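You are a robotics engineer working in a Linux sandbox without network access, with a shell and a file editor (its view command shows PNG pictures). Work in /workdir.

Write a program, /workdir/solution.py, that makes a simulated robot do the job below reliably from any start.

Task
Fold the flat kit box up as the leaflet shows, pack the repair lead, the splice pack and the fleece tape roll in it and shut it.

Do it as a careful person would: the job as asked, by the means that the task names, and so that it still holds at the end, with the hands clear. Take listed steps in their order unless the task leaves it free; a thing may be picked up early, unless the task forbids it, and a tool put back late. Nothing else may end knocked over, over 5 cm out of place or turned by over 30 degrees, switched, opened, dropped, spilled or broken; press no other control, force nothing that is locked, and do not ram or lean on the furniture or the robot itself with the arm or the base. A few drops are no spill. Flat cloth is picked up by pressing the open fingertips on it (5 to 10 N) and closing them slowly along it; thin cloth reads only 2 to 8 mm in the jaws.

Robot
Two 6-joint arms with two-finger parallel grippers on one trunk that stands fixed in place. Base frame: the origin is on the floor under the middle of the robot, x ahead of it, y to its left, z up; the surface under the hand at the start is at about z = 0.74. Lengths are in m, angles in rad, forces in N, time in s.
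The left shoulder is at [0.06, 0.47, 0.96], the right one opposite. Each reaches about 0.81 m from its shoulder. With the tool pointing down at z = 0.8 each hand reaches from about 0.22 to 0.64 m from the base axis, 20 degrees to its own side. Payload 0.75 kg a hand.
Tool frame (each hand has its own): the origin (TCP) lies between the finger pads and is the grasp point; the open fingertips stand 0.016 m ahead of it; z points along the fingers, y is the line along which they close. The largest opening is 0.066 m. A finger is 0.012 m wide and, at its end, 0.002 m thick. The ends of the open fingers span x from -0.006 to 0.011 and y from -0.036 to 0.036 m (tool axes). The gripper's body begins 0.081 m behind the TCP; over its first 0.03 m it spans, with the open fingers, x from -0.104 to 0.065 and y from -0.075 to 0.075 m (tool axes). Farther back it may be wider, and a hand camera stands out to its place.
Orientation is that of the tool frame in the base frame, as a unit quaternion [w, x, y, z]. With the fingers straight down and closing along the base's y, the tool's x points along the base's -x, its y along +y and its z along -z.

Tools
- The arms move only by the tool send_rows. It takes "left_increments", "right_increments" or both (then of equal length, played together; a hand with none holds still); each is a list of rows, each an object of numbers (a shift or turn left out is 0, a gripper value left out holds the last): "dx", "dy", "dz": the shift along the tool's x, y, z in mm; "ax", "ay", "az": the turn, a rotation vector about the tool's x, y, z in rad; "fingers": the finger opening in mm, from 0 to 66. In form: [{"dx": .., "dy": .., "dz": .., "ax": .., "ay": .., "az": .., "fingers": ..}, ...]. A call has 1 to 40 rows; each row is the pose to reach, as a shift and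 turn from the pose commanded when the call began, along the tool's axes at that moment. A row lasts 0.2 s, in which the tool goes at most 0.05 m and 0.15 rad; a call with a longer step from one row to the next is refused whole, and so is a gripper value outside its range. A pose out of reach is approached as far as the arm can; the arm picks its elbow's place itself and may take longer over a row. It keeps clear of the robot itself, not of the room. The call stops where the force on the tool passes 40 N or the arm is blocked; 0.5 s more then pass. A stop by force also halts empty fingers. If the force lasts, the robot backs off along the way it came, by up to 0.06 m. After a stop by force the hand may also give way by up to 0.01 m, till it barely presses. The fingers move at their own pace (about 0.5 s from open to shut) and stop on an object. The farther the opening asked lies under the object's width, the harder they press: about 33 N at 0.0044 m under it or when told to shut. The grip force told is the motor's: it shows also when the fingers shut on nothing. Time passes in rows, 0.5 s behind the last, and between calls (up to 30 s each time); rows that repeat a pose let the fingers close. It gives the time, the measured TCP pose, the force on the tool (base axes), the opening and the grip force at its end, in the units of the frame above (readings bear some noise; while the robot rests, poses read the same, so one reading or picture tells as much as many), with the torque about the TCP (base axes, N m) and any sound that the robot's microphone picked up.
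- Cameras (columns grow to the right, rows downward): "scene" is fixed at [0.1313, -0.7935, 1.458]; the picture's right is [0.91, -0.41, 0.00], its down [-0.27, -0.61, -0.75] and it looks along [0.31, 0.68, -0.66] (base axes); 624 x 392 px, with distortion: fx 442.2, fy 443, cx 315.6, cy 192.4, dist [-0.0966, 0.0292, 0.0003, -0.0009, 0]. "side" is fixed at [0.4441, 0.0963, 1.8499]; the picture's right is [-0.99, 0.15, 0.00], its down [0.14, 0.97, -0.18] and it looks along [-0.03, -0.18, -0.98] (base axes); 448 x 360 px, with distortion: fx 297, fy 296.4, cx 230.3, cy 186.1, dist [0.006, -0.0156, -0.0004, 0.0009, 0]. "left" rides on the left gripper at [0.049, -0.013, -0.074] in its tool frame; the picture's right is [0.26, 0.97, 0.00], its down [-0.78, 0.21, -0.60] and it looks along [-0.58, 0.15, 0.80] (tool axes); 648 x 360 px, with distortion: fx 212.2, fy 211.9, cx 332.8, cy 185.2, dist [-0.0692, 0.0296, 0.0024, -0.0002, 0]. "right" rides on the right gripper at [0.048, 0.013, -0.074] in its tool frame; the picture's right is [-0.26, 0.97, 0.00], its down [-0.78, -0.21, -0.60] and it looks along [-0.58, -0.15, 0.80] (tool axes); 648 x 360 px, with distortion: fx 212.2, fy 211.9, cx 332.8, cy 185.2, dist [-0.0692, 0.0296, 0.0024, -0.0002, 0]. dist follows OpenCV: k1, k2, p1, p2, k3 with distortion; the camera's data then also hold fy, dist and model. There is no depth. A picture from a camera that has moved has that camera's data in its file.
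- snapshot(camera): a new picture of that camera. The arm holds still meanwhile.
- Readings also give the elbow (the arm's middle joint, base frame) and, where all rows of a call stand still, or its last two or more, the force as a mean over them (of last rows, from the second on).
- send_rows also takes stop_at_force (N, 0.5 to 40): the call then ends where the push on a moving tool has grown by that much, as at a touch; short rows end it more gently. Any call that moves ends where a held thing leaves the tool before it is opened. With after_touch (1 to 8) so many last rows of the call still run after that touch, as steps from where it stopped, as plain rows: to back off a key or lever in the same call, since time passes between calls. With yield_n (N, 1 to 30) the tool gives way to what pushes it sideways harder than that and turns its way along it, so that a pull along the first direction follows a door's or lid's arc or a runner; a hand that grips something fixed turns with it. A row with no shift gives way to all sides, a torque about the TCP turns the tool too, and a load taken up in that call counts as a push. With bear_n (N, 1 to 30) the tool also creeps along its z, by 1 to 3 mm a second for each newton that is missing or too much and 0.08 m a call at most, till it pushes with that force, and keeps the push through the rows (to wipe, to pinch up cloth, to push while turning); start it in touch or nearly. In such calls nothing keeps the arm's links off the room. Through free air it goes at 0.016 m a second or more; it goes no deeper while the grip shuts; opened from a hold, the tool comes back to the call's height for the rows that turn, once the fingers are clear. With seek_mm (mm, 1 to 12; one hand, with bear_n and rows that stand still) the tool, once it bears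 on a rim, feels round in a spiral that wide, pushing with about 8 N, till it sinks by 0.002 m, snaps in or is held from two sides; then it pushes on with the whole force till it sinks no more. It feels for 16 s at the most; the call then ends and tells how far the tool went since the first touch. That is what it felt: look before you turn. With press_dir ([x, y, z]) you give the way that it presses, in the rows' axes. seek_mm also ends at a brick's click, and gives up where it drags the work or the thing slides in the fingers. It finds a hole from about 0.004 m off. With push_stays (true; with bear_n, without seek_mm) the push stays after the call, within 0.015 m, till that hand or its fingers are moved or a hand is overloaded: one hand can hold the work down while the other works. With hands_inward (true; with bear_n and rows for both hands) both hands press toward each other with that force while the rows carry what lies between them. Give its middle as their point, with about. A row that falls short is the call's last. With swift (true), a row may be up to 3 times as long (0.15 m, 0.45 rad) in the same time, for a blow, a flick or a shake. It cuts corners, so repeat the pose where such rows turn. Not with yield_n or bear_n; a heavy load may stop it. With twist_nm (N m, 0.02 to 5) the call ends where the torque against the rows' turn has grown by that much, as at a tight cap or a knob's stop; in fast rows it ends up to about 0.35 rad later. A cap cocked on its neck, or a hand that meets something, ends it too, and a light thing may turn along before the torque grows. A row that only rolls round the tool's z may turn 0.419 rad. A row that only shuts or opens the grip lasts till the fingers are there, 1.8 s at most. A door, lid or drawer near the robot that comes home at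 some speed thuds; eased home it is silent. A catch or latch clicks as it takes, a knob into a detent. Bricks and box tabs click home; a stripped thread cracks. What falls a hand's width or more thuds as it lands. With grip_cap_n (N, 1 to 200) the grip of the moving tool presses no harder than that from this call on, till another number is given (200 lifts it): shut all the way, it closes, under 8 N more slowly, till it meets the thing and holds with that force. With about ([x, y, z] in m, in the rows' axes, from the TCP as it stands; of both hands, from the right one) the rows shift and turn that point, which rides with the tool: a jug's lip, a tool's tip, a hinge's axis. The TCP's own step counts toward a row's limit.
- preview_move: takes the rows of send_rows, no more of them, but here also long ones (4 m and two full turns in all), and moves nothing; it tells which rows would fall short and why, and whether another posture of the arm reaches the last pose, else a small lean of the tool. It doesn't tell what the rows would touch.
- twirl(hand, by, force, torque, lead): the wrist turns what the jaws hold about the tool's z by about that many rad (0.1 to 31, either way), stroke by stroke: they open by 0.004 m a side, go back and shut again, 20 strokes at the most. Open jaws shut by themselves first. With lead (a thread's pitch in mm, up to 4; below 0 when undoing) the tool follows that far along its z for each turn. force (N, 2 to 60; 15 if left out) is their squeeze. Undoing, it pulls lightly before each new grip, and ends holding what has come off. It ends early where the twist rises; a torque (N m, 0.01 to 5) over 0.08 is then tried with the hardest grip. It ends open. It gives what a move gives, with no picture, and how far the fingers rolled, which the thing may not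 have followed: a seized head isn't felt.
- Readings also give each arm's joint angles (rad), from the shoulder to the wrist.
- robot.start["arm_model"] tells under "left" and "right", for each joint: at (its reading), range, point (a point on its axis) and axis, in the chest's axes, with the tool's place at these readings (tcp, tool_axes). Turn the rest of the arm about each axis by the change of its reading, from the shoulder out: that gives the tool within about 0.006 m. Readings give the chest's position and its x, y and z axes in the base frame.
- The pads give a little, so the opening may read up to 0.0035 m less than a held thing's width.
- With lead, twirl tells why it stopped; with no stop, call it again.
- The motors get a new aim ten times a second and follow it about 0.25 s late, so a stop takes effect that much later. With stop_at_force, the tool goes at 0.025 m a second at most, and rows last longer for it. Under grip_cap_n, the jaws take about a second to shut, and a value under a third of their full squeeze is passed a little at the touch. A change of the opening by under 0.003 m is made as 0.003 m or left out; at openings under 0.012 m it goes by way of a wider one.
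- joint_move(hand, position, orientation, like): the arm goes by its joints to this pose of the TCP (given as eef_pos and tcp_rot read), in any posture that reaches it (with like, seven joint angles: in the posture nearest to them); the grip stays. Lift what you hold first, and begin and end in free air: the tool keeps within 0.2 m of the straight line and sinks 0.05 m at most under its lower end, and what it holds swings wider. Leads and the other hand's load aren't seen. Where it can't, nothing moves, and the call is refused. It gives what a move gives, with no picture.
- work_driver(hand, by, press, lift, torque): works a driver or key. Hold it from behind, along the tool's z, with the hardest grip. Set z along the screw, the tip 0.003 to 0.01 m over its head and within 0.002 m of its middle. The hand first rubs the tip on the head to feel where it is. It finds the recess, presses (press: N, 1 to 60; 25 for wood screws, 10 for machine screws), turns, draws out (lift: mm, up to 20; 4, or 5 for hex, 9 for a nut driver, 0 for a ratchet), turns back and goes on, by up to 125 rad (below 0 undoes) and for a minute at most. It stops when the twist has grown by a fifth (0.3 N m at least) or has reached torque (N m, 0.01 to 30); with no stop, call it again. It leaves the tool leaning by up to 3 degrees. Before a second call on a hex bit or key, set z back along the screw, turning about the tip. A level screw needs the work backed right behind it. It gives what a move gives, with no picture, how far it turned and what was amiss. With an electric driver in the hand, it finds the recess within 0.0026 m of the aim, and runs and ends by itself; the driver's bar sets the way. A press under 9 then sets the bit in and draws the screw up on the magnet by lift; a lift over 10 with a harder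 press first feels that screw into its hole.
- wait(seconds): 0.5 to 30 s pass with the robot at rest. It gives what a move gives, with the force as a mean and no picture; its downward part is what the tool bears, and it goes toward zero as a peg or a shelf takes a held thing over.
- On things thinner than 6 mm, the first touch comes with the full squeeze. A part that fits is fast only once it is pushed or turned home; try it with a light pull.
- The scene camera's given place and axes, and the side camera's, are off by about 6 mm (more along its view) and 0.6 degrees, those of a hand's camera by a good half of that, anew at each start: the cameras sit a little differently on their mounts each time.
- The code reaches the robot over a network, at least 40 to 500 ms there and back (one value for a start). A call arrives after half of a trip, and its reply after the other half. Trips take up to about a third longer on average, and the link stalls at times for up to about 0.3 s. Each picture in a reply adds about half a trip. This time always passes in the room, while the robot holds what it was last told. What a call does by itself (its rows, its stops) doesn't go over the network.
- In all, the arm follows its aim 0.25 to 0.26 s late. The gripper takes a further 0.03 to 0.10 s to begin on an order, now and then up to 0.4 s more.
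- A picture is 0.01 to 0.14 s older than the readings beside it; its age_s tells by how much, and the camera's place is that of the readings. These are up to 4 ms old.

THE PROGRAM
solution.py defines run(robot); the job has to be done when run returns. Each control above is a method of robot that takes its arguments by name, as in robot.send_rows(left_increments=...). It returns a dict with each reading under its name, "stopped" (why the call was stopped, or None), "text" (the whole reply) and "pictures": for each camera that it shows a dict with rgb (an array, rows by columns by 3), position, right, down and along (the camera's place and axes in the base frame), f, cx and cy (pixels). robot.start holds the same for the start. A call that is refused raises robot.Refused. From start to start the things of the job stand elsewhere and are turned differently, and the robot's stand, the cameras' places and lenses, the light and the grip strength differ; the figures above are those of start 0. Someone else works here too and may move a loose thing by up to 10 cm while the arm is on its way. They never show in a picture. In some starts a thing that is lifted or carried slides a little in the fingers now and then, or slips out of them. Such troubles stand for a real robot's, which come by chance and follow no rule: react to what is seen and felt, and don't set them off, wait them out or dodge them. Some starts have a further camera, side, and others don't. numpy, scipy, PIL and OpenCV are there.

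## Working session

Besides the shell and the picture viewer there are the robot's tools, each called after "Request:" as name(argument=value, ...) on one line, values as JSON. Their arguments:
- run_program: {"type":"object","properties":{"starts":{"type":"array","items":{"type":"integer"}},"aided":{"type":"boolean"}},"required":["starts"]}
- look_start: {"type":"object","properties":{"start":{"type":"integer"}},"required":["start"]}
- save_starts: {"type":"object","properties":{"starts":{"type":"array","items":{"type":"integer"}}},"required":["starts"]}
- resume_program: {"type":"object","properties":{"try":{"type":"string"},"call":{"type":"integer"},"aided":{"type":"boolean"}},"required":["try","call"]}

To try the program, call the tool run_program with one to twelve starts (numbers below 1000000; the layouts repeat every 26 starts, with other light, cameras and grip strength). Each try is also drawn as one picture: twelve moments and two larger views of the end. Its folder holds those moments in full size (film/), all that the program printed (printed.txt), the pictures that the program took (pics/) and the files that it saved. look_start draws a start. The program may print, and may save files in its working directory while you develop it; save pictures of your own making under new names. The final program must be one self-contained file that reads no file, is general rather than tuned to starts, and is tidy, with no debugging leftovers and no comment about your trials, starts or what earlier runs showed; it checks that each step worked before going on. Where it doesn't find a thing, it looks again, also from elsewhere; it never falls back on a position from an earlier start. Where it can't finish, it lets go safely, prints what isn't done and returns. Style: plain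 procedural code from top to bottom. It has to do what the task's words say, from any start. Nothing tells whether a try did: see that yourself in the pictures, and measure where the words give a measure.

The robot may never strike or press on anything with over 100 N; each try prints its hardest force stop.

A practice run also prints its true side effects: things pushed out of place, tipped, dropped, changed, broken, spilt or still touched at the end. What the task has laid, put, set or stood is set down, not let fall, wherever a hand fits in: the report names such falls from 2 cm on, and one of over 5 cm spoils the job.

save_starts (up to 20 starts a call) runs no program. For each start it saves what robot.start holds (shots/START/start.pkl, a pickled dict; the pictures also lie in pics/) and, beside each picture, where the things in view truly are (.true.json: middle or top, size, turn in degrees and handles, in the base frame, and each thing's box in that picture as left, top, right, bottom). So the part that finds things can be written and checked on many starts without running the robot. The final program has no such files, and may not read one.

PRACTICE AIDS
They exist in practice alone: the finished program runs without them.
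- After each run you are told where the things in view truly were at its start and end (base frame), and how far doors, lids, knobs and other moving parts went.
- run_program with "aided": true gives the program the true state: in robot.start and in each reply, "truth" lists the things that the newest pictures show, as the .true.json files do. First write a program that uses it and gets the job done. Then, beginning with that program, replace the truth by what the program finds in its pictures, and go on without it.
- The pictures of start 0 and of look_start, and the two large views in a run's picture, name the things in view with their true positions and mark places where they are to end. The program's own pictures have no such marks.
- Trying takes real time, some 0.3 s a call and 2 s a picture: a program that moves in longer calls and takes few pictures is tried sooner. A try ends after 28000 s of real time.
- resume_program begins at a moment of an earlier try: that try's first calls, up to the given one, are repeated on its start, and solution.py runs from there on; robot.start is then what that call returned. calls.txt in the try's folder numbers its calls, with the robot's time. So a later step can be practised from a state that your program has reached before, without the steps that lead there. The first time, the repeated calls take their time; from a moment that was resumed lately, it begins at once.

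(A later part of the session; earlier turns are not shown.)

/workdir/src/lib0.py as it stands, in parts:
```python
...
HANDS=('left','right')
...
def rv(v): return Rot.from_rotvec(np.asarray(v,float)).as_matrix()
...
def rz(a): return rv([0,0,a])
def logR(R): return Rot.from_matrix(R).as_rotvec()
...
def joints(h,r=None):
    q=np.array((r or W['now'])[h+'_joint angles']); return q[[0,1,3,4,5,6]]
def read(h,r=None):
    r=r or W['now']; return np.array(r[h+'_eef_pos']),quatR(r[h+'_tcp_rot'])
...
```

Request:
run_program(starts=[0,5,6], aided=true)

```text
start 0: the program ran to its end; ended at 102 s after 69 calls; force stops 0; side effects: none; picture: runs/004_start0/film.png
truly, at the start (base frame, m): flat kit box middle [0.423, -0.054, 0.741], turned -179.0 degrees; repair lead middle [0.415, 0.324, 0.75], turned -129.0 degrees; flat kit box inside top [0.423, -0.056, 0.743], turned -179.0 degrees; splice pack middle [0.558, 0.316, 0.751], turned 127.0 degrees; fleece tape roll middle [0.518, -0.493, 0.749], turned 78.0 degrees; flat kit box inner wall middle [0.42, 0.126, 0.741], turned to 0.0 degrees (shut 90.0, open 0.0); flat kit box wall top middle [0.42, 0.099, 0.741], turned to -0.0 degrees (shut 90.0, open 0.0); flat kit box front wall middle [0.421, 0.072, 0.741], turned to -0.0 degrees (shut 90.0, open 0.0); flat kit box right front ear middle [0.295, 0.071, 0.741], turned to -0.0 degrees (shut 90.0, open 0.0); flat kit box left front ear middle [0.546, 0.076, 0.741], turned to -0.0 degrees (shut 90.0, open 0.0); flat kit box right back ear middle [0.3, -0.182, 0.741], turned to 0.0 degrees (shut 90.0, open 0.0); flat kit box right side middle [0.297, -0.057, 0.741], turned to 0.0 degrees (shut 90.0, open 0.0); flat kit box back wall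 middle [0.426, -0.18, 0.741], turned to -0.0 degrees (shut 90.0, open 0.0); flat kit box right lid wing middle [0.312, -0.306, 0.741], turned to 0.0 degrees (shut 90.0, open 0.0); flat kit box left side middle [0.549, -0.052, 0.741], turned to 0.0 degrees (shut 90.0, open 0.0); flat kit box lid middle [0.428, -0.3, 0.741], turned to 0.0 degrees (shut 90.0, open 0.0)
truly, at the end (base frame, m): flat kit box middle [0.423, -0.054, 0.741], turned -179.0 degrees; repair lead middle [0.415, 0.324, 0.75], turned -129.0 degrees; flat kit box inside top [0.423, -0.056, 0.743], turned -179.0 degrees; splice pack middle [0.558, 0.316, 0.751], turned 127.0 degrees; fleece tape roll middle [0.518, -0.493, 0.749], turned 78.0 degrees; flat kit box right lid wing middle [0.312, -0.306, 0.741], turned to 0.0 degrees (shut 90.0, open 0.0); flat kit box lid middle [0.428, -0.3, 0.741], turned to 0.0 degrees (shut 90.0, open 0.0); flat kit box lid flap middle [0.43, -0.416, 0.741], turned to 0.0 degrees (shut 90.0, open 0.0); flat kit box right back ear middle [0.3, -0.182, 0.741], turned to 0.0 degrees (shut 90.0, open 0.0); flat kit box back wall middle [0.426, -0.18, 0.741], turned to -0.0 degrees (shut 90.0, open 0.0); flat kit box left lid wing middle [0.544, -0.301, 0.741], turned to 0.0 degrees (shut 90.0, open 0.0); flat kit box inner wall middle [0.42, 0.126, 0.741], turned to 0.0 degrees (shut 90.0, open 0.0); flat kit box wall top middle [0.42, 0.099, 0.741], turned to -0.0 degrees (shut 90.0, open 0.0); flat kit box right front ear middle [0.295, 0.071, 0.741], turned to -0.0 degrees (shut 90.0, open 0.0); flat kit box right side middle [0.297, -0.057, 0.741], turned to 0.0 degrees (shut 90.0, open 0.0); flat kit box front wall middle [0.421, 0.072, 0.741], turned to -0.0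 degrees (shut 90.0, open 0.0)
truly, parts that move: flat kit box inner wall turns from 90 (shut) to 0 (open) degrees: 0 at the start, 0 to 0 on the way, 0 at the end; flat kit box wall top turns from 90 (shut) to 0 (open) degrees: -0 at the start, -0 to -0 on the way, -0 at the end; flat kit box front wall turns from 90 (shut) to 0 (open) degrees: -0 at the start, -0 to -0 on the way, -0 at the end; flat kit box right front ear turns from 90 (shut) to 0 (open) degrees: -0 at the start, -0 to -0 on the way, -0 at the end; flat kit box left front ear turns from 90 (shut) to 0 (open) degrees: -0 at the start, -0 to -0 on the way, -0 at the end; flat kit box right back ear turns from 90 (shut) to 0 (open) degrees: 0 at the start, 0 to 0 on the way, 0 at the end; flat kit box right side turns from 90 (shut) to 0 (open) degrees: 0 at the start, 0 to 0 on the way, 0 at the end; flat kit box back wall turns from 90 (shut) to 0 (open) degrees: -0 at the start, -0 to -0 on the way, -0 at the end
.6  1.4] w 66.0 [-0.005 -0.005 -0.004 -0.001 -0.003 -0.002] [ 0.2  0.4 -0.4]
right err [-4.1  0.5  4. ] rot [0.4 0.2 0.4] F [-10.5  -8.8  -1. ] w 66.0 [ 0.004 -0.015  0.009  0.01   0.002 -0.009] [0.3 0.3 0.3]
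right err [ 0.6 -2.8  4.3] rot [ 0.1 -0.2 -0.3] F [-12.4 -15.4   0.5] w 66.0 [-0.003 -0.012  0.011 -0.005 -0.001  0.004] [ 0.5 -0.  -0.8]
left err [-2.9  3.1  3.2] rot [0.1 0.2 0.4] F [-12.    8.9  -0.3] w 66.0 [-0.002 -0.014  0.01  -0.002  0.007  0.006] [ 0.3 -0.3  0.3]
left err [-0.2  2.3  3.9] rot [ 0.  -0.3  0.1] F [-9.  16.2  0.6] w 66.0 [ 0.    -0.013  0.013 -0.007 -0.001  0.006] [ 0.2  0.1 -0.5]
left err [ -1.1  -1.5 -12.2] rot [0.5 1.2 0.1] F [11.5 -8.2 -3.9] w 66.0 [ 0.004  0.026 -0.005 -0.002 -0.     0.008] [ 0.3 -0.1  0.5]
left err [1.1 1.1 3.3] rot [ 0.1 -0.7  0.1] F [-18.   14.6   0.4] w 66.0 [ 0.    -0.011  0.009 -0.006 -0.007  0.001] [-0.1 -0.3 -0.5]
left err [ -1.1  -1.1 -10.4] rot [0.7 1.  0. ] F [15.2 -9.3 -4.6] w 66.0 [ 0.003  0.031 -0.012 -0.     0.002  0.006] [-0.1  0.3 -0.5]
left err [-1.9  2.6  3.2] rot [-0.3  0.6 -0.1] F [-15.4  15.9   1.3] w 66.0 [-0.006 -0.012  0.011  0.011  0.004 -0.011] [ 1.1  0.2 -0.3]
left err [ 2.8  1.2 -9.5] rot [1.6 0.6 0.3] F [  8.1 -13.4  -6.6] w 66.0 [-0.004  0.031 -0.024  0.012  0.022 -0.018] [-0.  -0.2 -0.1]
left err [ -4.2   1.5 -11.1] rot [ 1.3  0.7 -0.6] F [-2.   2.9 -7.8] w 66.0 [ 0.006  0.02   0.007 -0.007 -0.002 -0.002] [ 0.4 -0.7  0.2]
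left err [ 1.3 -2.9 -3.5] rot [ 0.3 -0.1 -0.3] F [12.2 -7.  -3.9] w 66.0 [ 0.009  0.017 -0.009 -0.008 -0.008  0.007] [ 0.3 -0.  -0.4]
left err [0.2 2.  4.5] rot [-0.  -0.2  0.4] F [-10.4   7.6   4.4] w 66.0 [-0.002 -0.013  0.009 -0.006 -0.002  0.009] [-0.   0.1 -1. ]
left err [-1.2  2.3  3.1] rot [-0.3  0.3  0.1] F [-16.9  15.1  -2.3] w 66.0 [-0.004 -0.011  0.012  0.007  0.001 -0.003] [ 0.4  0.2 -0.8]
left err [-0.5 -1.1 -7.3] rot [ 0.5  1.  -0.3] F [11.3 -9.3 -5.7] w 66.0 [ 0.001  0.028 -0.018  0.003  0.011 -0.008] [ 0.5 -0.1 -0.3]
left err [-0.5  5.  -5.7] rot [1.  0.3 0.3] F [-4.3  9.2 -0.5] w 66.0 [-0.002  0.004  0.009 -0.012  0.006  0.01 ] [ 0.4 -0.1 -0.1]
left err [-2.2 -0.8  3.9] rot [-0.  -0.2 -0.2] F [-15.2   7.5   0.4] w 66.0 [ 0.004 -0.011  0.004 -0.002  0.001  0.002] [ 0.2 -0.4  0.1]
left err [ 2.  -1.7 -3. ] rot [-0.2  0.8  0.6] F [10.5 -7.1 -2.6] w 66.0 [-0.004  0.019 -0.012  0.013  0.004 -0.001] [ 0.2 -0.2  0.2]
left err [-0.5  3.3  1.9] rot [-0.1 -0.2 -0.2] F [-5.4 16.5 -0.3] w 66.0 [-0.001 -0.014  0.021 -0.004 -0.008  0.001] [ 0.1  0.  -0.2]

start 5: the program ran to its end; ended at 102 s after 69 calls; force stops 0; side effects: none; picture: runs/004_start5/film.png
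truly, at the start (base frame, m): flat kit box middle [0.379, 0.047, 0.741], turned -177.0 degrees; repair lead middle [0.352, 0.39, 0.75], turned 31.0 degrees; flat kit box inside top [0.379, 0.045, 0.743], turned -177.0 degrees; splice pack middle [0.516, 0.372, 0.751], turned 28.0 degrees; fleece tape roll middle [0.38, -0.417, 0.749], turned 105.0 degrees; flat kit box inner wall middle [0.369, 0.227, 0.741], turned to 0.0 degrees (shut 90.0, open 0.0); flat kit box wall top middle [0.37, 0.2, 0.741], turned to -0.0 degrees (shut 90.0, open 0.0); flat kit box front wall middle [0.372, 0.173, 0.741], turned to -0.0 degrees (shut 90.0, open 0.0); flat kit box right back ear middle [0.26, -0.085, 0.741], turned to 0.0 degrees (shut 90.0, open 0.0); flat kit box left front ear middle [0.497, 0.181, 0.741], turned to -0.0 degrees (shut 90.0, open 0.0); flat kit box right front ear middle [0.246, 0.168, 0.741], turned to -0.0 degrees (shut 90.0, open 0.0); flat kit box back wall middle [0.385, -0.078, 0.741], turned to -0.0 degrees (shut 90.0, open 0.0); flat kit box right side middle [0.253, 0.04, 0.741], turned to 0.0 degrees (shut 90.0, open 0.0); flat kit box right lid wing middle [0.276, -0.208, 0.741], turned to 0.0 degrees (shut 90.0, open 0.0); flat kit box lid middle [0.392, -0.199, 0.741], turned to 0.0 degrees (shut 90.0, open 0.0); flat kit box left side middle [0.504, 0.054, 0.741], turned to 0.0 degrees (shut 90.0, open 0.0)
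truly, at the end (base frame, m): flat kit box middle [0.379, 0.047, 0.741], turned -177.0 degrees; repair lead middle [0.352, 0.39, 0.75], turned 31.0 degrees; flat kit box inside top [0.379, 0.045, 0.743], turned -177.0 degrees; splice pack middle [0.516, 0.372, 0.751], turned 28.0 degrees; fleece tape roll middle [0.38, -0.417, 0.749], turned 105.0 degrees; flat kit box lid flap middle [0.398, -0.315, 0.741], turned to 0.0 degrees (shut 90.0, open 0.0); flat kit box inner wall middle [0.369, 0.227, 0.741], turned to 0.0 degrees (shut 90.0, open 0.0); flat kit box right lid wing middle [0.276, -0.208, 0.741], turned to 0.0 degrees (shut 90.0, open 0.0); flat kit box wall top middle [0.37, 0.2, 0.741], turned to -0.0 degrees (shut 90.0, open 0.0); flat kit box lid middle [0.392, -0.199, 0.741], turned to 0.0 degrees (shut 90.0, open 0.0); flat kit box front wall middle [0.372, 0.173, 0.741], turned to -0.0 degrees (shut 90.0, open 0.0); flat kit box right front ear middle [0.246, 0.168, 0.741], turned to -0.0 degrees (shut 90.0, open 0.0); flat kit box left front ear middle [0.497, 0.181, 0.741], turned to -0.0 degrees (shut 90.0, open 0.0); flat kit box left lid wing middle [0.508, -0.196, 0.741], turned to 0.0 degrees (shut 90.0, open 0.0); flat kit box right back ear middle [0.26, -0.085, 0.741], turned to 0.0 degrees (shut 90.0, open 0.0); flat kit box back wall middle [0.385, -0.078, 0.741], turned to -0.0 degrees (shut 90.0, open 0.0)
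truly, parts that move: flat kit box inner wall turns from 90 (shut) to 0 (open) degrees: 0 at the start, 0 to 0 on the way, 0 at the end; flat kit box wall top turns from 90 (shut) to 0 (open) degrees: -0 at the start, -0 to -0 on the way, -0 at the end; flat kit box front wall turns from 90 (shut) to 0 (open) degrees: -0 at the start, -0 to -0 on the way, -0 at the end; flat kit box right back ear turns from 90 (shut) to 0 (open) degrees: 0 at the start, 0 to 0 on the way, 0 at the end; flat kit box left front ear turns from 90 (shut) to 0 (open) degrees: -0 at the start, -0 to -0 on the way, -0 at the end; flat kit box right front ear turns from 90 (shut) to 0 (open) degrees: -0 at the start, -0 to -0 on the way, -0 at the end; flat kit box back wall turns from 90 (shut) to 0 (open) degrees: -0 at the start, -0 to -0 on the way, -0 at the end; flat kit box right side turns from 90 (shut) to 0 (open) degrees: 0 at the start, 0 to 0 on the way, 0 at the end
 1. ] w 66.0 [-0.007 -0.008 -0.002  0.006  0.002 -0.002] [ 0.3 -0.1 -0.5]
right err [-1.3  0.6  2.1] rot [0.7 0.2 0.4] F [-12.2 -10.3  -1.1] w 66.0 [-0.001 -0.006  0.003  0.017 -0.005 -0.018] [ 0.2  0.8 -0.1]
right err [ 1.1 -1.8  1.6] rot [-0.1  0.1 -0.1] F [-13.9 -17.3   1.4] w 66.0 [-0.003  0.    -0.003 -0.     0.008 -0.003] [-0.1  0.2 -1. ]
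left err [-1.8  4.4  3.5] rot [ 0.3 -0.1  0.4] F [-10.9   7.    0.3] w 66.0 [-0.004 -0.016  0.012 -0.006  0.005  0.004] [-0.  -0.1  0.1]
left err [3.1 2.4 3.6] rot [-0.  -0.  -0.1] F [-7.6 14.3  0. ] w 66.0 [-0.007 -0.007 -0.     0.     0.005 -0.01 ] [ 0.2 -0.6  0.3]
left err [ -2.1  -1.7 -13. ] rot [1.  1.1 0.2] F [14.2 -8.5 -2.4] w 66.0 [ 0.009  0.028 -0.007 -0.021  0.005  0.025] [ 0.4 -0.2  0.2]
left err [3.4 1.2 2.2] rot [-0.1 -0.6  0.1] F [-19.2  14.7   1.4] w 66.0 [-0.004 -0.003 -0.005 -0.006 -0.003 -0.001] [ 0.6 -0.1  0. ]
left err [ -0.5   0.6 -12.4] rot [ 1.   1.1 -0. ] F [15.2 -8.1 -4.1] w 66.0 [ 0.001  0.036 -0.016 -0.006  0.005  0.004] [ 0.3  0.2 -0. ]
left err [-2.6  2.   1.4] rot [0.1 0.6 0.2] F [-13.9  14.    2. ] w 66.0 [-0.002 -0.009  0.011  0.006  0.006  0.   ] [ 0.3  0.2 -0.2]
left err [  2.8   3.8 -12.2] rot [1.6 0.3 0.4] F [  6.4 -12.5  -5.1] w 66.0 [-0.006  0.033 -0.013 -0.009  0.011  0.001] [ 0.3 -0.3 -0.4]
left err [ -3.6   0.8 -12.8] rot [ 1.4  1.  -0.7] F [-1.5  0.6 -8.3] w 66.0 [ 0.004  0.027  0.002 -0.002 -0.002 -0.007] [ 0.5 -0.3 -0.2]
left err [ 3.6 -1.8 -5.3] rot [ 0.6 -0.  -0.3] F [11.1 -5.9 -4.1] w 66.0 [ 0.006  0.024 -0.014 -0.015 -0.008  0.009] [ 0.1 -0.   0. ]
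left err [-1.   2.   1.7] rot [ 0.3 -0.1  0.1] F [-8.3  7.7  5.5] w 66.0 [-0.    -0.008  0.005 -0.012 -0.     0.011] [ 0.5 -0.4  0.1]
left err [-0.6  1.9  1.3] rot [-0.1  0.1  0.2] F [-15.2  13.2  -1.3] w 66.0 [-0.002 -0.006  0.007  0.002 -0.001  0.002] [ 0.4 -0.5 -0.3]
left err [-2.2  2.7 -6.7] rot [ 0.8  1.  -0.3] F [10.8 -9.4 -5.9] w 66.0 [-0.003  0.018 -0.004  0.003  0.01  -0.009] [ 0.5 -0.2  0. ]
left err [-0.9  5.6 -1.9] rot [ 0.9  0.3 -0. ] F [-5.5  9.   1. ] w 66.0 [-0.004 -0.005  0.009 -0.003  0.015 -0.002] [ 0.5  0.1 -0. ]
left err [-1.3 -1.  -0. ] rot [ 0.1 -0.3 -0.2] F [-13.7   6.5  -0.4] w 66.0 [ 0.004 -0.002  0.002 -0.004 -0.006 -0.   ] [ 0.7 -0.1  0. ]
left err [ 1.1 -0.4 -5.3] rot [0.3 0.9 0.4] F [10.8 -6.5 -3.2] w 66.0 [-0.003  0.024 -0.01   0.002  0.004  0.001] [ 0.4  0.2 -0.1]
left err [3.4 4.9 0.2] rot [-0.1 -0.2 -0. ] F [-4.9 15.5 -1.2] w 66.0 [-0.008 -0.01   0.022 -0.006 -0.015  0.001] [-0.2 -0.6 -0.7]

start 6: the program ran to its end; ended at 86 s after 69 calls; force stops 0; side effects: none; picture: runs/004_start6/film.png
truly, at the start (base frame, m): flat kit box middle [0.422, -0.007, 0.741], turned 178.0 degrees; repair lead middle [0.487, 0.392, 0.75], turned -32.0 degrees; flat kit box inside top [0.422, -0.009, 0.743], turned 178.0 degrees; splice pack middle [0.55, 0.283, 0.751], turned 5.0 degrees; fleece tape roll middle [0.373, -0.49, 0.749], turned -101.0 degrees; flat kit box back wall middle [0.416, -0.133, 0.741], turned to -0.0 degrees (shut 90.0, open 0.0); flat kit box lid middle [0.411, -0.253, 0.741], turned to 0.0 degrees (shut 90.0, open 0.0); flat kit box right back ear middle [0.291, -0.127, 0.741], turned to 0.0 degrees (shut 90.0, open 0.0); flat kit box inner wall middle [0.429, 0.172, 0.741], turned to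 0.0 degrees (shut 90.0, open 0.0); flat kit box right lid wing middle [0.295, -0.252, 0.741], turned to 0.0 degrees (shut 90.0, open 0.0); flat kit box wall top middle [0.428, 0.146, 0.741], turned to -0.0 degrees (shut 90.0, open 0.0); flat kit box left back ear middle [0.542, -0.138, 0.741], turned to 0.0 degrees (shut 90.0, open 0.0); flat kit box front wall middle [0.427, 0.118, 0.741], turned to -0.0 degrees (shut 90.0, open 0.0); flat kit box left lid wing middle [0.527, -0.262, 0.741], turned to 0.0 degrees (shut 90.0, open 0.0); flat kit box right side middle [0.296, -0.002, 0.741], turned to 0.0 degrees (shut 90.0, open 0.0); flat kit box lid flap middle [0.406, -0.369, 0.741], turned to 0.0 degrees (shut 90.0, open 0.0)
truly, at the end (base frame, m): flat kit box middle [0.422, -0.007, 0.741], turned 178.0 degrees; repair lead middle [0.487, 0.392, 0.75], turned -32.0 degrees; flat kit box inside top [0.422, -0.009, 0.743], turned 178.0 degrees; splice pack middle [0.55, 0.283, 0.751], turned 5.0 degrees; fleece tape roll middle [0.373, -0.49, 0.749], turned -101.0 degrees; flat kit box right lid wing middle [0.295, -0.252, 0.741], turned to 0.0 degrees (shut 90.0, open 0.0); flat kit box lid flap middle [0.406, -0.369, 0.741], turned to 0.0 degrees (shut 90.0, open 0.0); flat kit box lid middle [0.411, -0.253, 0.741], turned to 0.0 degrees (shut 90.0, open 0.0); flat kit box inner wall middle [0.429, 0.172, 0.741], turned to 0.0 degrees (shut 90.0, open 0.0); flat kit box right front ear middle [0.302, 0.125, 0.741], turned to -0.0 degrees (shut 90.0, open 0.0); flat kit box right back ear middle [0.291, -0.127, 0.741], turned to 0.0 degrees (shut 90.0, open 0.0); flat kit box wall top middle [0.428, 0.146, 0.741], turned to -0.0 degrees (shut 90.0, open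 0.0); flat kit box left lid wing middle [0.527, -0.262, 0.741], turned to 0.0 degrees (shut 90.0, open 0.0); flat kit box back wall middle [0.416, -0.133, 0.741], turned to -0.0 degrees (shut 90.0, open 0.0); flat kit box front wall middle [0.427, 0.118, 0.741], turned to -0.0 degrees (shut 90.0, open 0.0); flat kit box left back ear middle [0.542, -0.138, 0.741], turned to 0.0 degrees (shut 90.0, open 0.0)
truly, parts that move: flat kit box back wall turns from 90 (shut) to 0 (open) degrees: -0 at the start, -0 to -0 on the way, -0 at the end; flat kit box lid turns from 90 (shut) to 0 (open) degrees: 0 at the start, 0 to 0 on the way, 0 at the end; flat kit box right back ear turns from 90 (shut) to 0 (open) degrees: 0 at the start, 0 to 0 on the way, 0 at the end; flat kit box inner wall turns from 90 (shut) to 0 (open) degrees: 0 at the start, 0 to 0 on the way, 0 at the end; flat kit box right lid wing turns from 90 (shut) to 0 (open) degrees: 0 at the start, 0 to 0 on the way, 0 at the end; flat kit box wall top turns from 90 (shut) to 0 (open) degrees: -0 at the start, -0 to -0 on the way, -0 at the end; flat kit box left back ear turns from 90 (shut) to 0 (open) degrees: 0 at the start, 0 to 0 on the way, 0 at the end; flat kit box front wall turns from 90 (shut) to 0 (open) degrees: -0 at the start, -0 to -0 on the way, -0 at the end
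 -0.1 -0.5] w 65.9 [-0.    -0.008 -0.007 -0.008 -0.     0.011] [0.8 0.3 0.1]
right err [-3.1  0.9  2. ] rot [0.2 0.1 0.1] F [-10.5 -10.7  -1.1] w 65.9 [ 0.004 -0.006  0.005  0.005  0.002 -0.002] [ 0.4 -0.  -0.8]
right err [ 0.3 -2.3  3.9] rot [-0.3 -0.3 -0. ] F [-13.6 -17.    0.2] w 65.9 [-0.    -0.01   0.004 -0.012  0.005  0.003] [0.5 0.4 0.3]
left err [-0.4  3.2  3.8] rot [ 0.4 -0.2  0.1] F [-10.5   6.4   0.9] w 65.9 [-0.002 -0.011  0.003 -0.009  0.008  0.006] [-0.1 -0.3  0.1]
left err [2.7 4.6 3. ] rot [-0.1 -0.5 -0. ] F [-7.9 14.6  0.6] w 65.9 [-0.007 -0.015  0.018 -0.008 -0.008 -0.003] [ 0.6 -0.3  0.1]
left err [ -1.4   0.2 -14.7] rot [ 1.   1.2 -0.3] F [11.3 -7.6 -3.6] w 65.9 [ 0.002  0.03  -0.003 -0.005 -0.    -0.001] [ 0.5 -0.1  0.1]
left err [3.9 2.  3.4] rot [ 0.  -0.8  0.1] F [-16.7  12.8   1.5] w 65.9 [-0.004 -0.006 -0.003 -0.01  -0.001 -0.001] [ 0.1  0.  -0.2]
left err [ -2.    0.6 -11.7] rot [1.1 1.1 0.1] F [13.6 -9.1 -4.6] w 65.9 [ 0.003  0.031 -0.007 -0.006 -0.002  0.009] [ 0.4  0.2 -0.8]
left err [-0.5  1.2  1.3] rot [ 0.1  0.1 -0. ] F [-13.6  12.9   1.4] w 65.9 [-0.002 -0.003  0.002  0.001  0.004 -0.002] [ 0.4  0.1 -0.5]
left err [  1.5   2.4 -13.9] rot [1.6 0.6 0.3] F [  6.4 -12.7  -6.3] w 65.9 [-0.004  0.038 -0.015 -0.004  0.01   0.003] [ 0.4  0.3 -0.6]
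left err [ -2.4   0.9 -10.6] rot [ 1.3  0.6 -0.6] F [-2.5  1.9 -5.5] w 65.9 [ 0.004  0.023 -0.    -0.005  0.002 -0.004] [ 0.2 -0.3  0.2]
left err [ 2.6 -2.2 -4.4] rot [ 0.7  0.3 -0.2] F [10.4 -6.5 -3.9] w 65.9 [ 0.007  0.024 -0.016 -0.014 -0.001  0.011] [ 0.1 -0.1 -0.4]
left err [2.3 2.3 5.1] rot [ 0.2 -0.5  0.4] F [-9.4  6.6  3.7] w 65.9 [-0.004 -0.013  0.004 -0.016 -0.002  0.016] [-0.   0.3 -1. ]
left err [-0.2  3.4  3.2] rot [ 0.1 -0.2 -0.1] F [-15.2  13.1  -1.4] w 65.9 [-0.002 -0.011  0.009 -0.005  0.004 -0.003] [-0.2 -0.5 -0.5]
left err [ -1.9  -0.8 -10.9] rot [ 0.8  0.7 -0.6] F [ 9.2 -8.6 -6.1] w 65.9 [ 0.006  0.031 -0.011 -0.006 -0.001 -0.001] [ 0.5 -0.2  0.4]
left err [-1.5  6.7 -8.1] rot [1.4 0.2 0.1] F [-2.5  4.6 -1.9] w 65.9 [ 0.     0.005  0.015 -0.017  0.006  0.01 ] [-0.1 -0.2 -0.2]
left err [-1.3  0.3  0.1] rot [-0.  -0.5 -0.2] F [-12.8   5.3   0.3] w 65.9 [ 0.002 -0.006  0.009  0.001 -0.011 -0.008] [ 0.5 -0.5  0.2]
left err [ 5.4 -1.5 -3. ] rot [0.6 0.8 0.1] F [ 9.6 -6.2 -4. ] w 65.9 [-0.006  0.031 -0.03  -0.005  0.017  0.001] [ 0.5 -0.4 -0.1]
left err [4.2 3.3 0.5] rot [ 0.1 -0.2 -0.1] F [-4.3 14.1  0.3] w 65.9 [-0.009 -0.005  0.008 -0.004 -0.006 -0.006] [ 0.1 -0.5  0.4]
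```

```bash
cd /workdir; ls runs/004_start0/ | head; ls -la runs/004_start0/*.pkl; python3 -c "
import cv2,glob,numpy as np
f=sorted(glob.glob('runs/004_start0/pics/*.png'))
f=[a for a in f if '000_' not in a]
ims=[cv2.resize(cv2.imread(f[a])[::-1,::-1],None,fx=1.5,fy=1.5,interpolation=cv2.INTER_CUBIC) for a in (1,4,18,21)]
cv2.imwrite('v/a.jpg',np.vstack([np.hstack(ims[i:i+2]) for i in range(0,len(ims),2)]))
"
```

```text
calls.txt
film
film.png
log.pkl
pics
printed.txt
solution.py
-rw-r--r-- 1 agent agent 26549578 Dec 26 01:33 runs/004_start0/log.pkl
```

View /workdir/v/a.jpg

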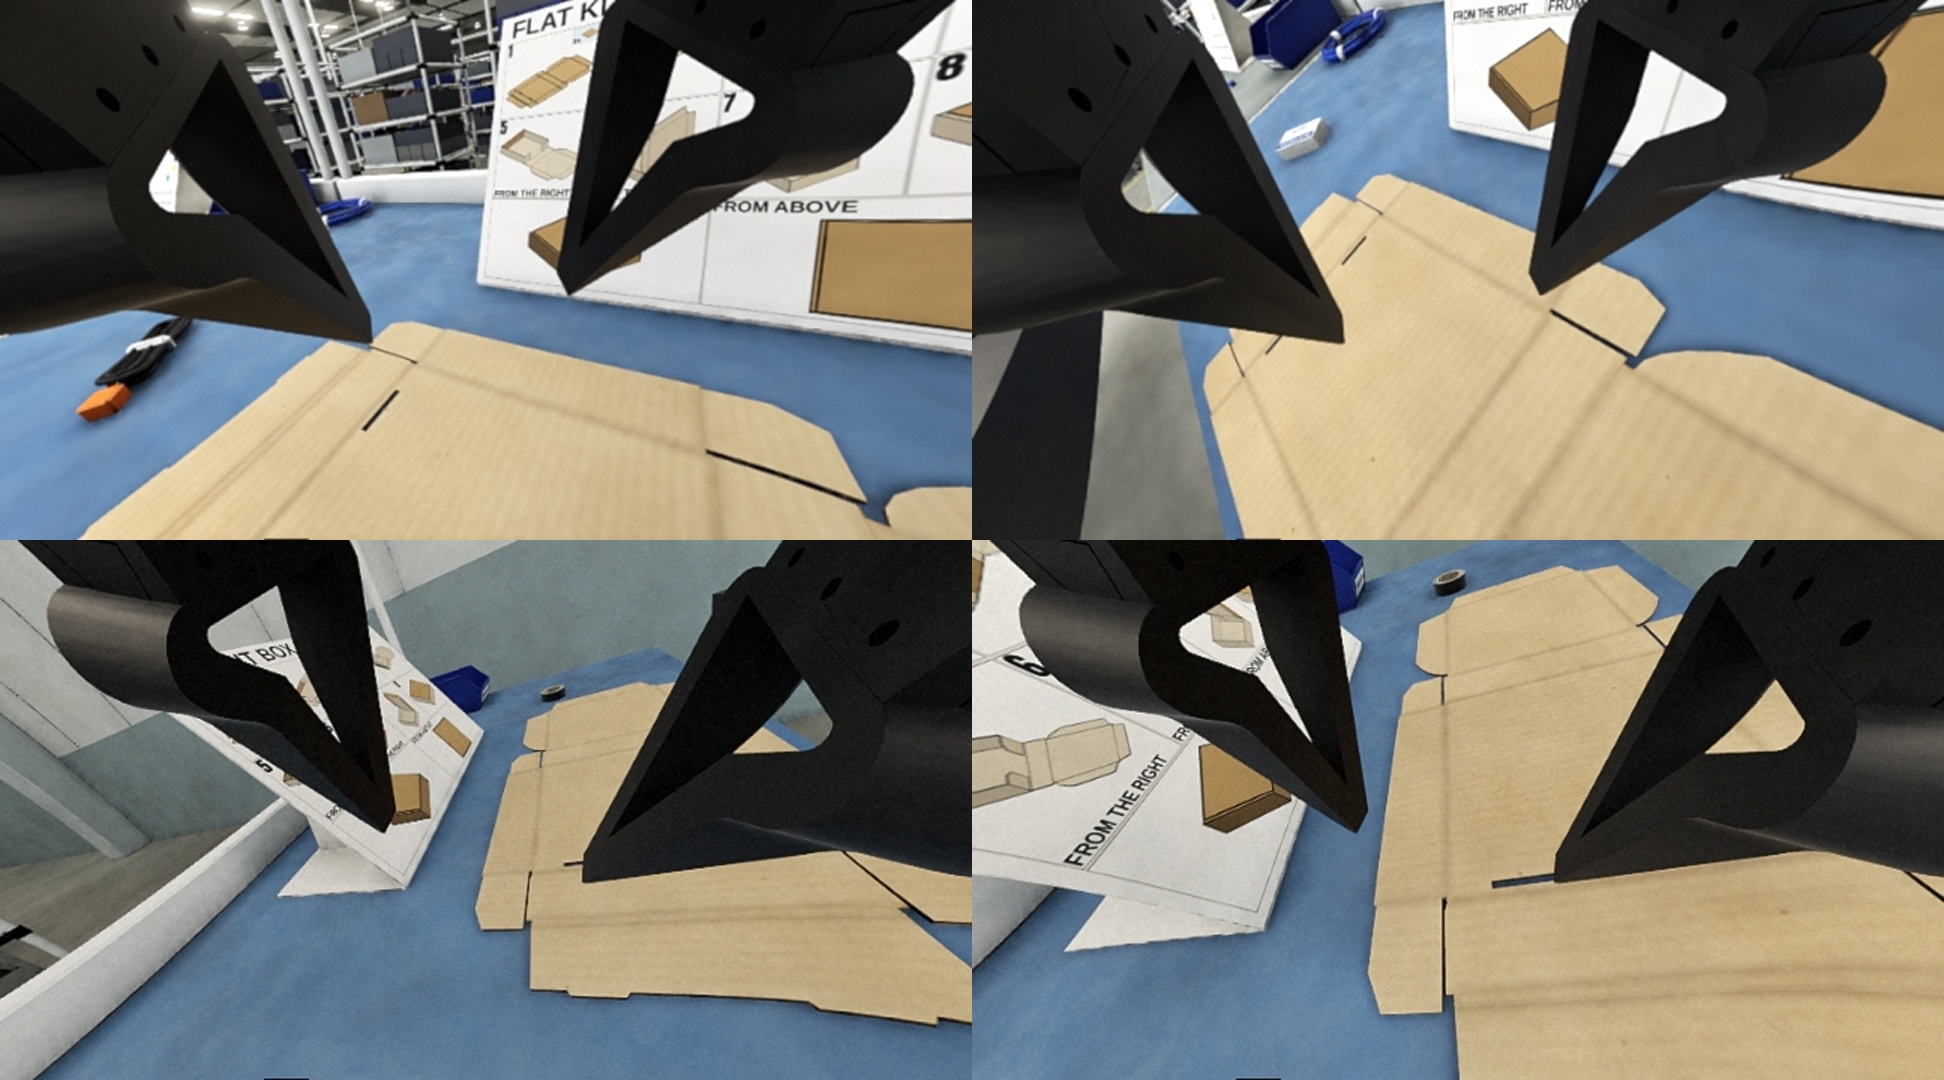

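```bash
cd /workdir; cat > src/vis0.py <<'E'
import cv2
from scipy import ndimage as ndi
def cam_axes(p):
    R=np.array([p['right'],p['down'],p['along']],float).T
    u,_,vt=np.linalg.svd(R); return u@vt
def project(p,q):
    z=np.maximum(q[...,2],1e-3); x=q[...,0]/z; y=q[...,1]/z; k1,k2,p1,p2,k3=p['dist']; r2=np.minimum(x*x+y*y,6)
    g=1+k1*r2+k2*r2*r2+k3*r2**3
    return np.stack([p['f']*(x*g+2*p1*x*y+p2*(r2+2*x*x))+p['cx'], p['fy']*(y*g+p1*(r2+2*y*y)+2*p2*x*y)+p['cy']],-1)
HALF=[(0,-200),(38,-200),(39.5,-203.5),(71,-203.5),(72.5,-200),(96.5,-200),(99,-156.2),(99,-149.5),(101.5,-149.5),(101.5,-101.5),(104,-101.5),(104,-157),(137,-157),(148,-142),(148,-98.2),(150,-98.2),(150,98.2),(148,98.2),(148,139),(137,154),(104,154),(104,101.5),(101.5,101.5),(101.5,149.7),(97,149.7),(97,156),(110,162),(122,174),(136,198),(136,321),(97,335),(97,342.7),(91,342.7),(81,383),(0,383)]
OUT=np.array(HALF+[(-x,y) for x,y in HALF[::-1]][1:-1])/1e3
def samples(poly,step=0.005,skip=0.002):
    P=[];N=[];I=[]
    for i,(a,b) in enumerate(zip(poly,np.roll(poly,-1,0))):
        L=np.linalg.norm(b-a)
        if L<0.008: continue
        if 0.1<abs(a[0])<0.105 and abs(a[0]-b[0])<1e-4: continue
        t=(b-a)/L
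        for s in np.linspace(skip,L-skip,max(2,int(L/step))): P.append(a+t*s); N.append([t[1],-t[0]]); I.append(i)
    return np.array(P),np.array(N),np.array(I)
def cardness(p):
    im=p['rgb'].astype(np.float32); return cv2.GaussianBlur(im[...,0]-im[...,2],(0,0),0.6), cv2.GaussianBlur(im.max(2),(0,0),0.6)
def fit_cam(p,Pw,Nw,c,R,ranges=(30,20,12,6,4,3,3),prior=(0.02,0.07)):
    C,V=cardness(p); H,Wd=C.shape; c0,R0=c.copy(),R.copy()
    lum=cv2.GaussianBlur(p['rgb'][...,0].astype(np.float32),(0,0),0.6)
    for rg in ranges:
        q=(Pw-c)@R; uv=project(p,q); T=np.cross([0,0,1.],Nw)
        t=project(p,(Pw+T*1e-3-c)@R)-uv; t/=np.linalg.norm(t,axis=1)[:,None]+1e-9; n=np.stack([t[:,1],-t[:,0]],1)
        n*=np.sign(((project(p,(Pw+Nw*1e-3-c)@R)-uv)*n).sum(1))[:,None]
        ok=(q[:,2]>0.03)&(uv[:,0]>4)&(uv[:,0]<Wd-5)&(uv[:,1]>4)&(uv[:,1]<H-5)&(np.hypot(q[:,0],q[:,1])<2.3*q[:,2])
        s=np.arange(-rg-4,rg+4.01,0.5); G=(uv[:,None]+n[:,None]*s[None,:,None]).astype(np.float32)
        pr=cv2.remap(C,G[...,0],G[...,1],cv2.INTER_LINEAR,borderMode=cv2.BORDER_REPLICATE)
        pl=cv2.remap(lum,G[...,0],G[...,1],cv2.INTER_LINEAR,borderMode=cv2.BORDER_REPLICATE)
        g=(pl[:,6:-10]-pl[:,10:-6])*(pr[:,:-16]>25)*(pr[:,16:]<-8); ss=s[8:-8]
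        k=np.argmax(g*(1-0.3*np.abs(ss)/rg),1); i=np.arange(len(k)); ok&=(g[i,k]>12)&(k>0)&(k<len(ss)-1); k=np.clip(k,1,len(ss)-2)
        a,b,d=g[i,k-1],g[i,k],g[i,k+1]; off=ss[k]+0.5*np.clip(0.5*(a-d)/np.minimum(a-2*b+d,-1e-6),-1,1)
        tgt=uv+n*off[:,None]
        for it in range(4):
            def res(x): return ((project(p,(Pw[ok]-c-x[:3])@(rv(x[3:])@R))-tgt[ok])*n[ok]).sum(1)
            r=res(np.zeros(6)); J=np.stack([(res(e*1e-5)-r)/1e-5 for e in np.eye(6)],1)
            w=1/(1+(r/max(0.5,rg/6))**2); Pm=np.diag(np.repeat(1/np.array(prior)**2,3))*max(1,rg/3)**2
            A=J.T@(J*w[:,None])+Pm; x=np.linalg.solve(A,-J.T@(w*r)-Pm@np.r_[c-c0,logR(R@R0.T)])
            c=c+x[:3]; R=rv(x[3:])@R
    return c,R,ok,r,A
E
cat > an1.py <<'E'
exec(open('src/lib0.py').read()); exec(open('src/vis0.py').read())
import sys
np.set_printoptions(suppress=True,linewidth=200)
def true_box(T):
    T={t['name']:t for t in T}
    M={'':(0,0),' inner wall':(0,-180),' wall top':(0,-153),' front wall':(0,-125.7),' back wall':(0,125.7),' lid':(0,246.3),' lid flap':(0,362.3),' right side':(125.7,0),' left side':(-125.7,0),' right lid wing':(116,249.7),' left lid wing':(-116,249.7)}
    A=np.array([M[k] for k in M if 'flat kit box'+k in T])/1e3; B=np.array([T['flat kit box'+k]['centre'][:2] for k in M if 'flat kit box'+k in T])
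    a=(A-A.mean(0))@[1,1j]; b=(B-B.mean(0))@[1,1j]; yaw=np.angle((b*a.conj()).sum())
    return np.r_[B.mean(0)-rz(yaw)[:2,:2]@A.mean(0),0.743],rz(yaw)
if __name__=='__main__':
  D=[];mos=[]
  for st in (0,5,6):
    L=pickle.load(open(f'runs/004_start{st}/log.pkl','rb'))
    bp,bR=true_box(L[0][1]['truth']); P,N,I=samples(OUT)
    Pw=np.c_[P,0*P[:,0]]@bR.T+bp; Nw=np.c_[N,0*P[:,0]]@bR.T
    for e in L:
        if e[0]!='snap' or e[1] not in HANDS: continue
        p=e[2]; c0=np.array(p['position']); R0=cam_axes(p); c,R,ok,r,A=fit_cam(p,Pw,Nw,c0,R0)
        sd=np.sqrt(np.diag(np.linalg.inv(A)))
        if st==0: print(st,e[1],ok.sum(),round(np.median(np.abs(r)),2),np.round((c-c0)*1e3,1),np.round(np.degrees(logR(R@R0.T)),1),np.round(sd[:3].max()*1e3,1))
        D.append((st,e[1],joints(e[1],e[3]),read(e[1],e[3]),c0,R0,c,R,A,ok.sum(),np.median(np.abs(r))))
        if ok.sum()>80 and np.median(np.abs(r))<0.6:
            X,Y=np.meshgrid(np.arange(-160,160,.4),np.arange(400,-220,-.4))
            q=(np.stack([X/1e3,Y/1e3,0*X],-1)@bR.T+bp-c)@R; uv=project(p,q).astype(np.float32)
            im=cv2.remap(p['rgb'],uv[...,0],uv[...,1],cv2.INTER_LINEAR).astype(np.float32)
            dark=cv2.dilate(cv2.morphologyEx((p['rgb'].max(2)<75).astype(np.uint8),cv2.MORPH_OPEN,np.ones((7,7))),np.ones((11,11)))
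            w=cv2.remap(1-dark,uv[...,0],uv[...,1],cv2.INTER_NEAREST)*(q[...,2]>0.03)*(np.hypot(q[...,0],q[...,1])<2.3*q[...,2])*((c[2]-0.743)/np.linalg.norm(q,axis=2)**3)**2
            if not mos: mos=[0,0]
            mos[0]=mos[0]+im*w[...,None]; mos[1]=mos[1]+w
  pickle.dump(D,open('v/D.pkl','wb'))
  m=(mos[0]/(mos[1][...,None]+1e-9)).astype(np.uint8)[...,::-1].copy(); cv2.imwrite('v/mos.png',m)
E
python3 an1.py
```

```text
0 right 165 0.21 [-3.1 -1.   3.1] [ 0.9 -3.  -0.3] 1.1
0 right 115 0.12 [-14.4   8.6   1.5] [ 1.3 -3.1 -1.3] 3.1
0 right 149 0.13 [-11.5   2.1   0. ] [ 2.2 -3.  -0.1] 0.8
0 right 98 0.13 [-8.3 -1.7  0.6] [ 0.6 -2.3 -2. ] 2.9
0 right 145 0.32 [-9.7  0.8 -0.9] [-0.3 -2.9 -2. ] 1.3
0 right 132 0.1 [-10.2  -1.3  -0.6] [ 0.7 -2.9 -1.6] 1.1
0 right 113 0.08 [-6.8 -1.7  1. ] [ 1.3 -2.3 -1.7] 3.9
0 right 165 0.16 [-6.6 -0.6  0.6] [ 0.8 -3.4 -0.8] 1.0
0 right 84 0.15 [-8.4  1.7  3.3] [ 0.8 -2.5 -2. ] 5.5
0 right 79 0.23 [-13.    3.    2.3] [ 2.2 -2.5 -1.1] 3.6
0 right 151 0.06 [-5.  -1.6  3.9] [ 2.1 -2.4 -0.3] 1.7
0 right 111 0.1 [-8.4 -5.2 -1.6] [ 0.7 -2.5 -1.7] 3.1
0 right 76 0.14 [-14.6   3.5   1.4] [ 2.1 -3.   0.2] 11.0
0 right 136 0.09 [-6.5 -4.4  2.6] [ 1.2 -2.6 -1.1] 2.9
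0 right 74 0.06 [-6.5  3.1  3.9] [ 2.2 -1.5  0.4] 5.6
0 right 98 0.11 [-13.2   1.4   2.8] [ 1.8 -2.8 -1.2] 2.9
0 left 220 0.15 [-1.3 -1.6  3. ] [ 1.5 -2.7 -1. ] 1.1
0 left 181 0.11 [-5.7 -7.2  3.8] [-0.7 -2.7 -1.2] 1.1
0 left 218 0.16 [-0.3 -4.8  7.5] [ 1.1 -2.7 -1.3] 0.9
0 left 204 0.19 [-1.8 -4.2  0.6] [ 1.5 -2.9 -0.5] 0.6
0 left 252 0.14 [ 1.9 -3.2  0.8] [ 2.  -2.9 -1.2] 0.6
0 left 208 0.15 [-0.4 -7.   7. ] [ 0.4 -3.2 -1.1] 0.9
0 left 198 0.14 [-4.4 -7.6  7. ] [-1.1 -1.5 -2.5] 0.7
0 left 156 0.14 [-4.7 -7.7  7.1] [-0.5 -2.  -2.4] 1.8
0 left 197 0.11 [-2.  -0.2  1.2] [ 1.6 -2.7 -1.1] 1.4
0 left 202 0.16 [-2.8 -1.  -1.3] [ 1.9 -2.2 -1.1] 0.5
0 left 159 0.14 [-0.4 -1.8  3.3] [ 0.8 -2.5 -0.4] 1.6
0 left 175 0.13 [-1.5 -3.8  3.2] [ 0.5 -2.6 -1.7] 1.0
0 left 183 0.09 [-5.9 -5.3  4.1] [-0.8 -2.3 -1.8] 1.4
0 left 204 0.15 [-2.1 -0.7  0.2] [ 2.1 -2.2 -0.7] 1.2
0 left 257 0.16 [ 1.2 -3.6  4.8] [ 1.  -2.8 -1.4] 0.9
0 left 223 0.14 [-6.  -9.2  6.9] [-1.2 -2.5 -1.6] 0.8
```

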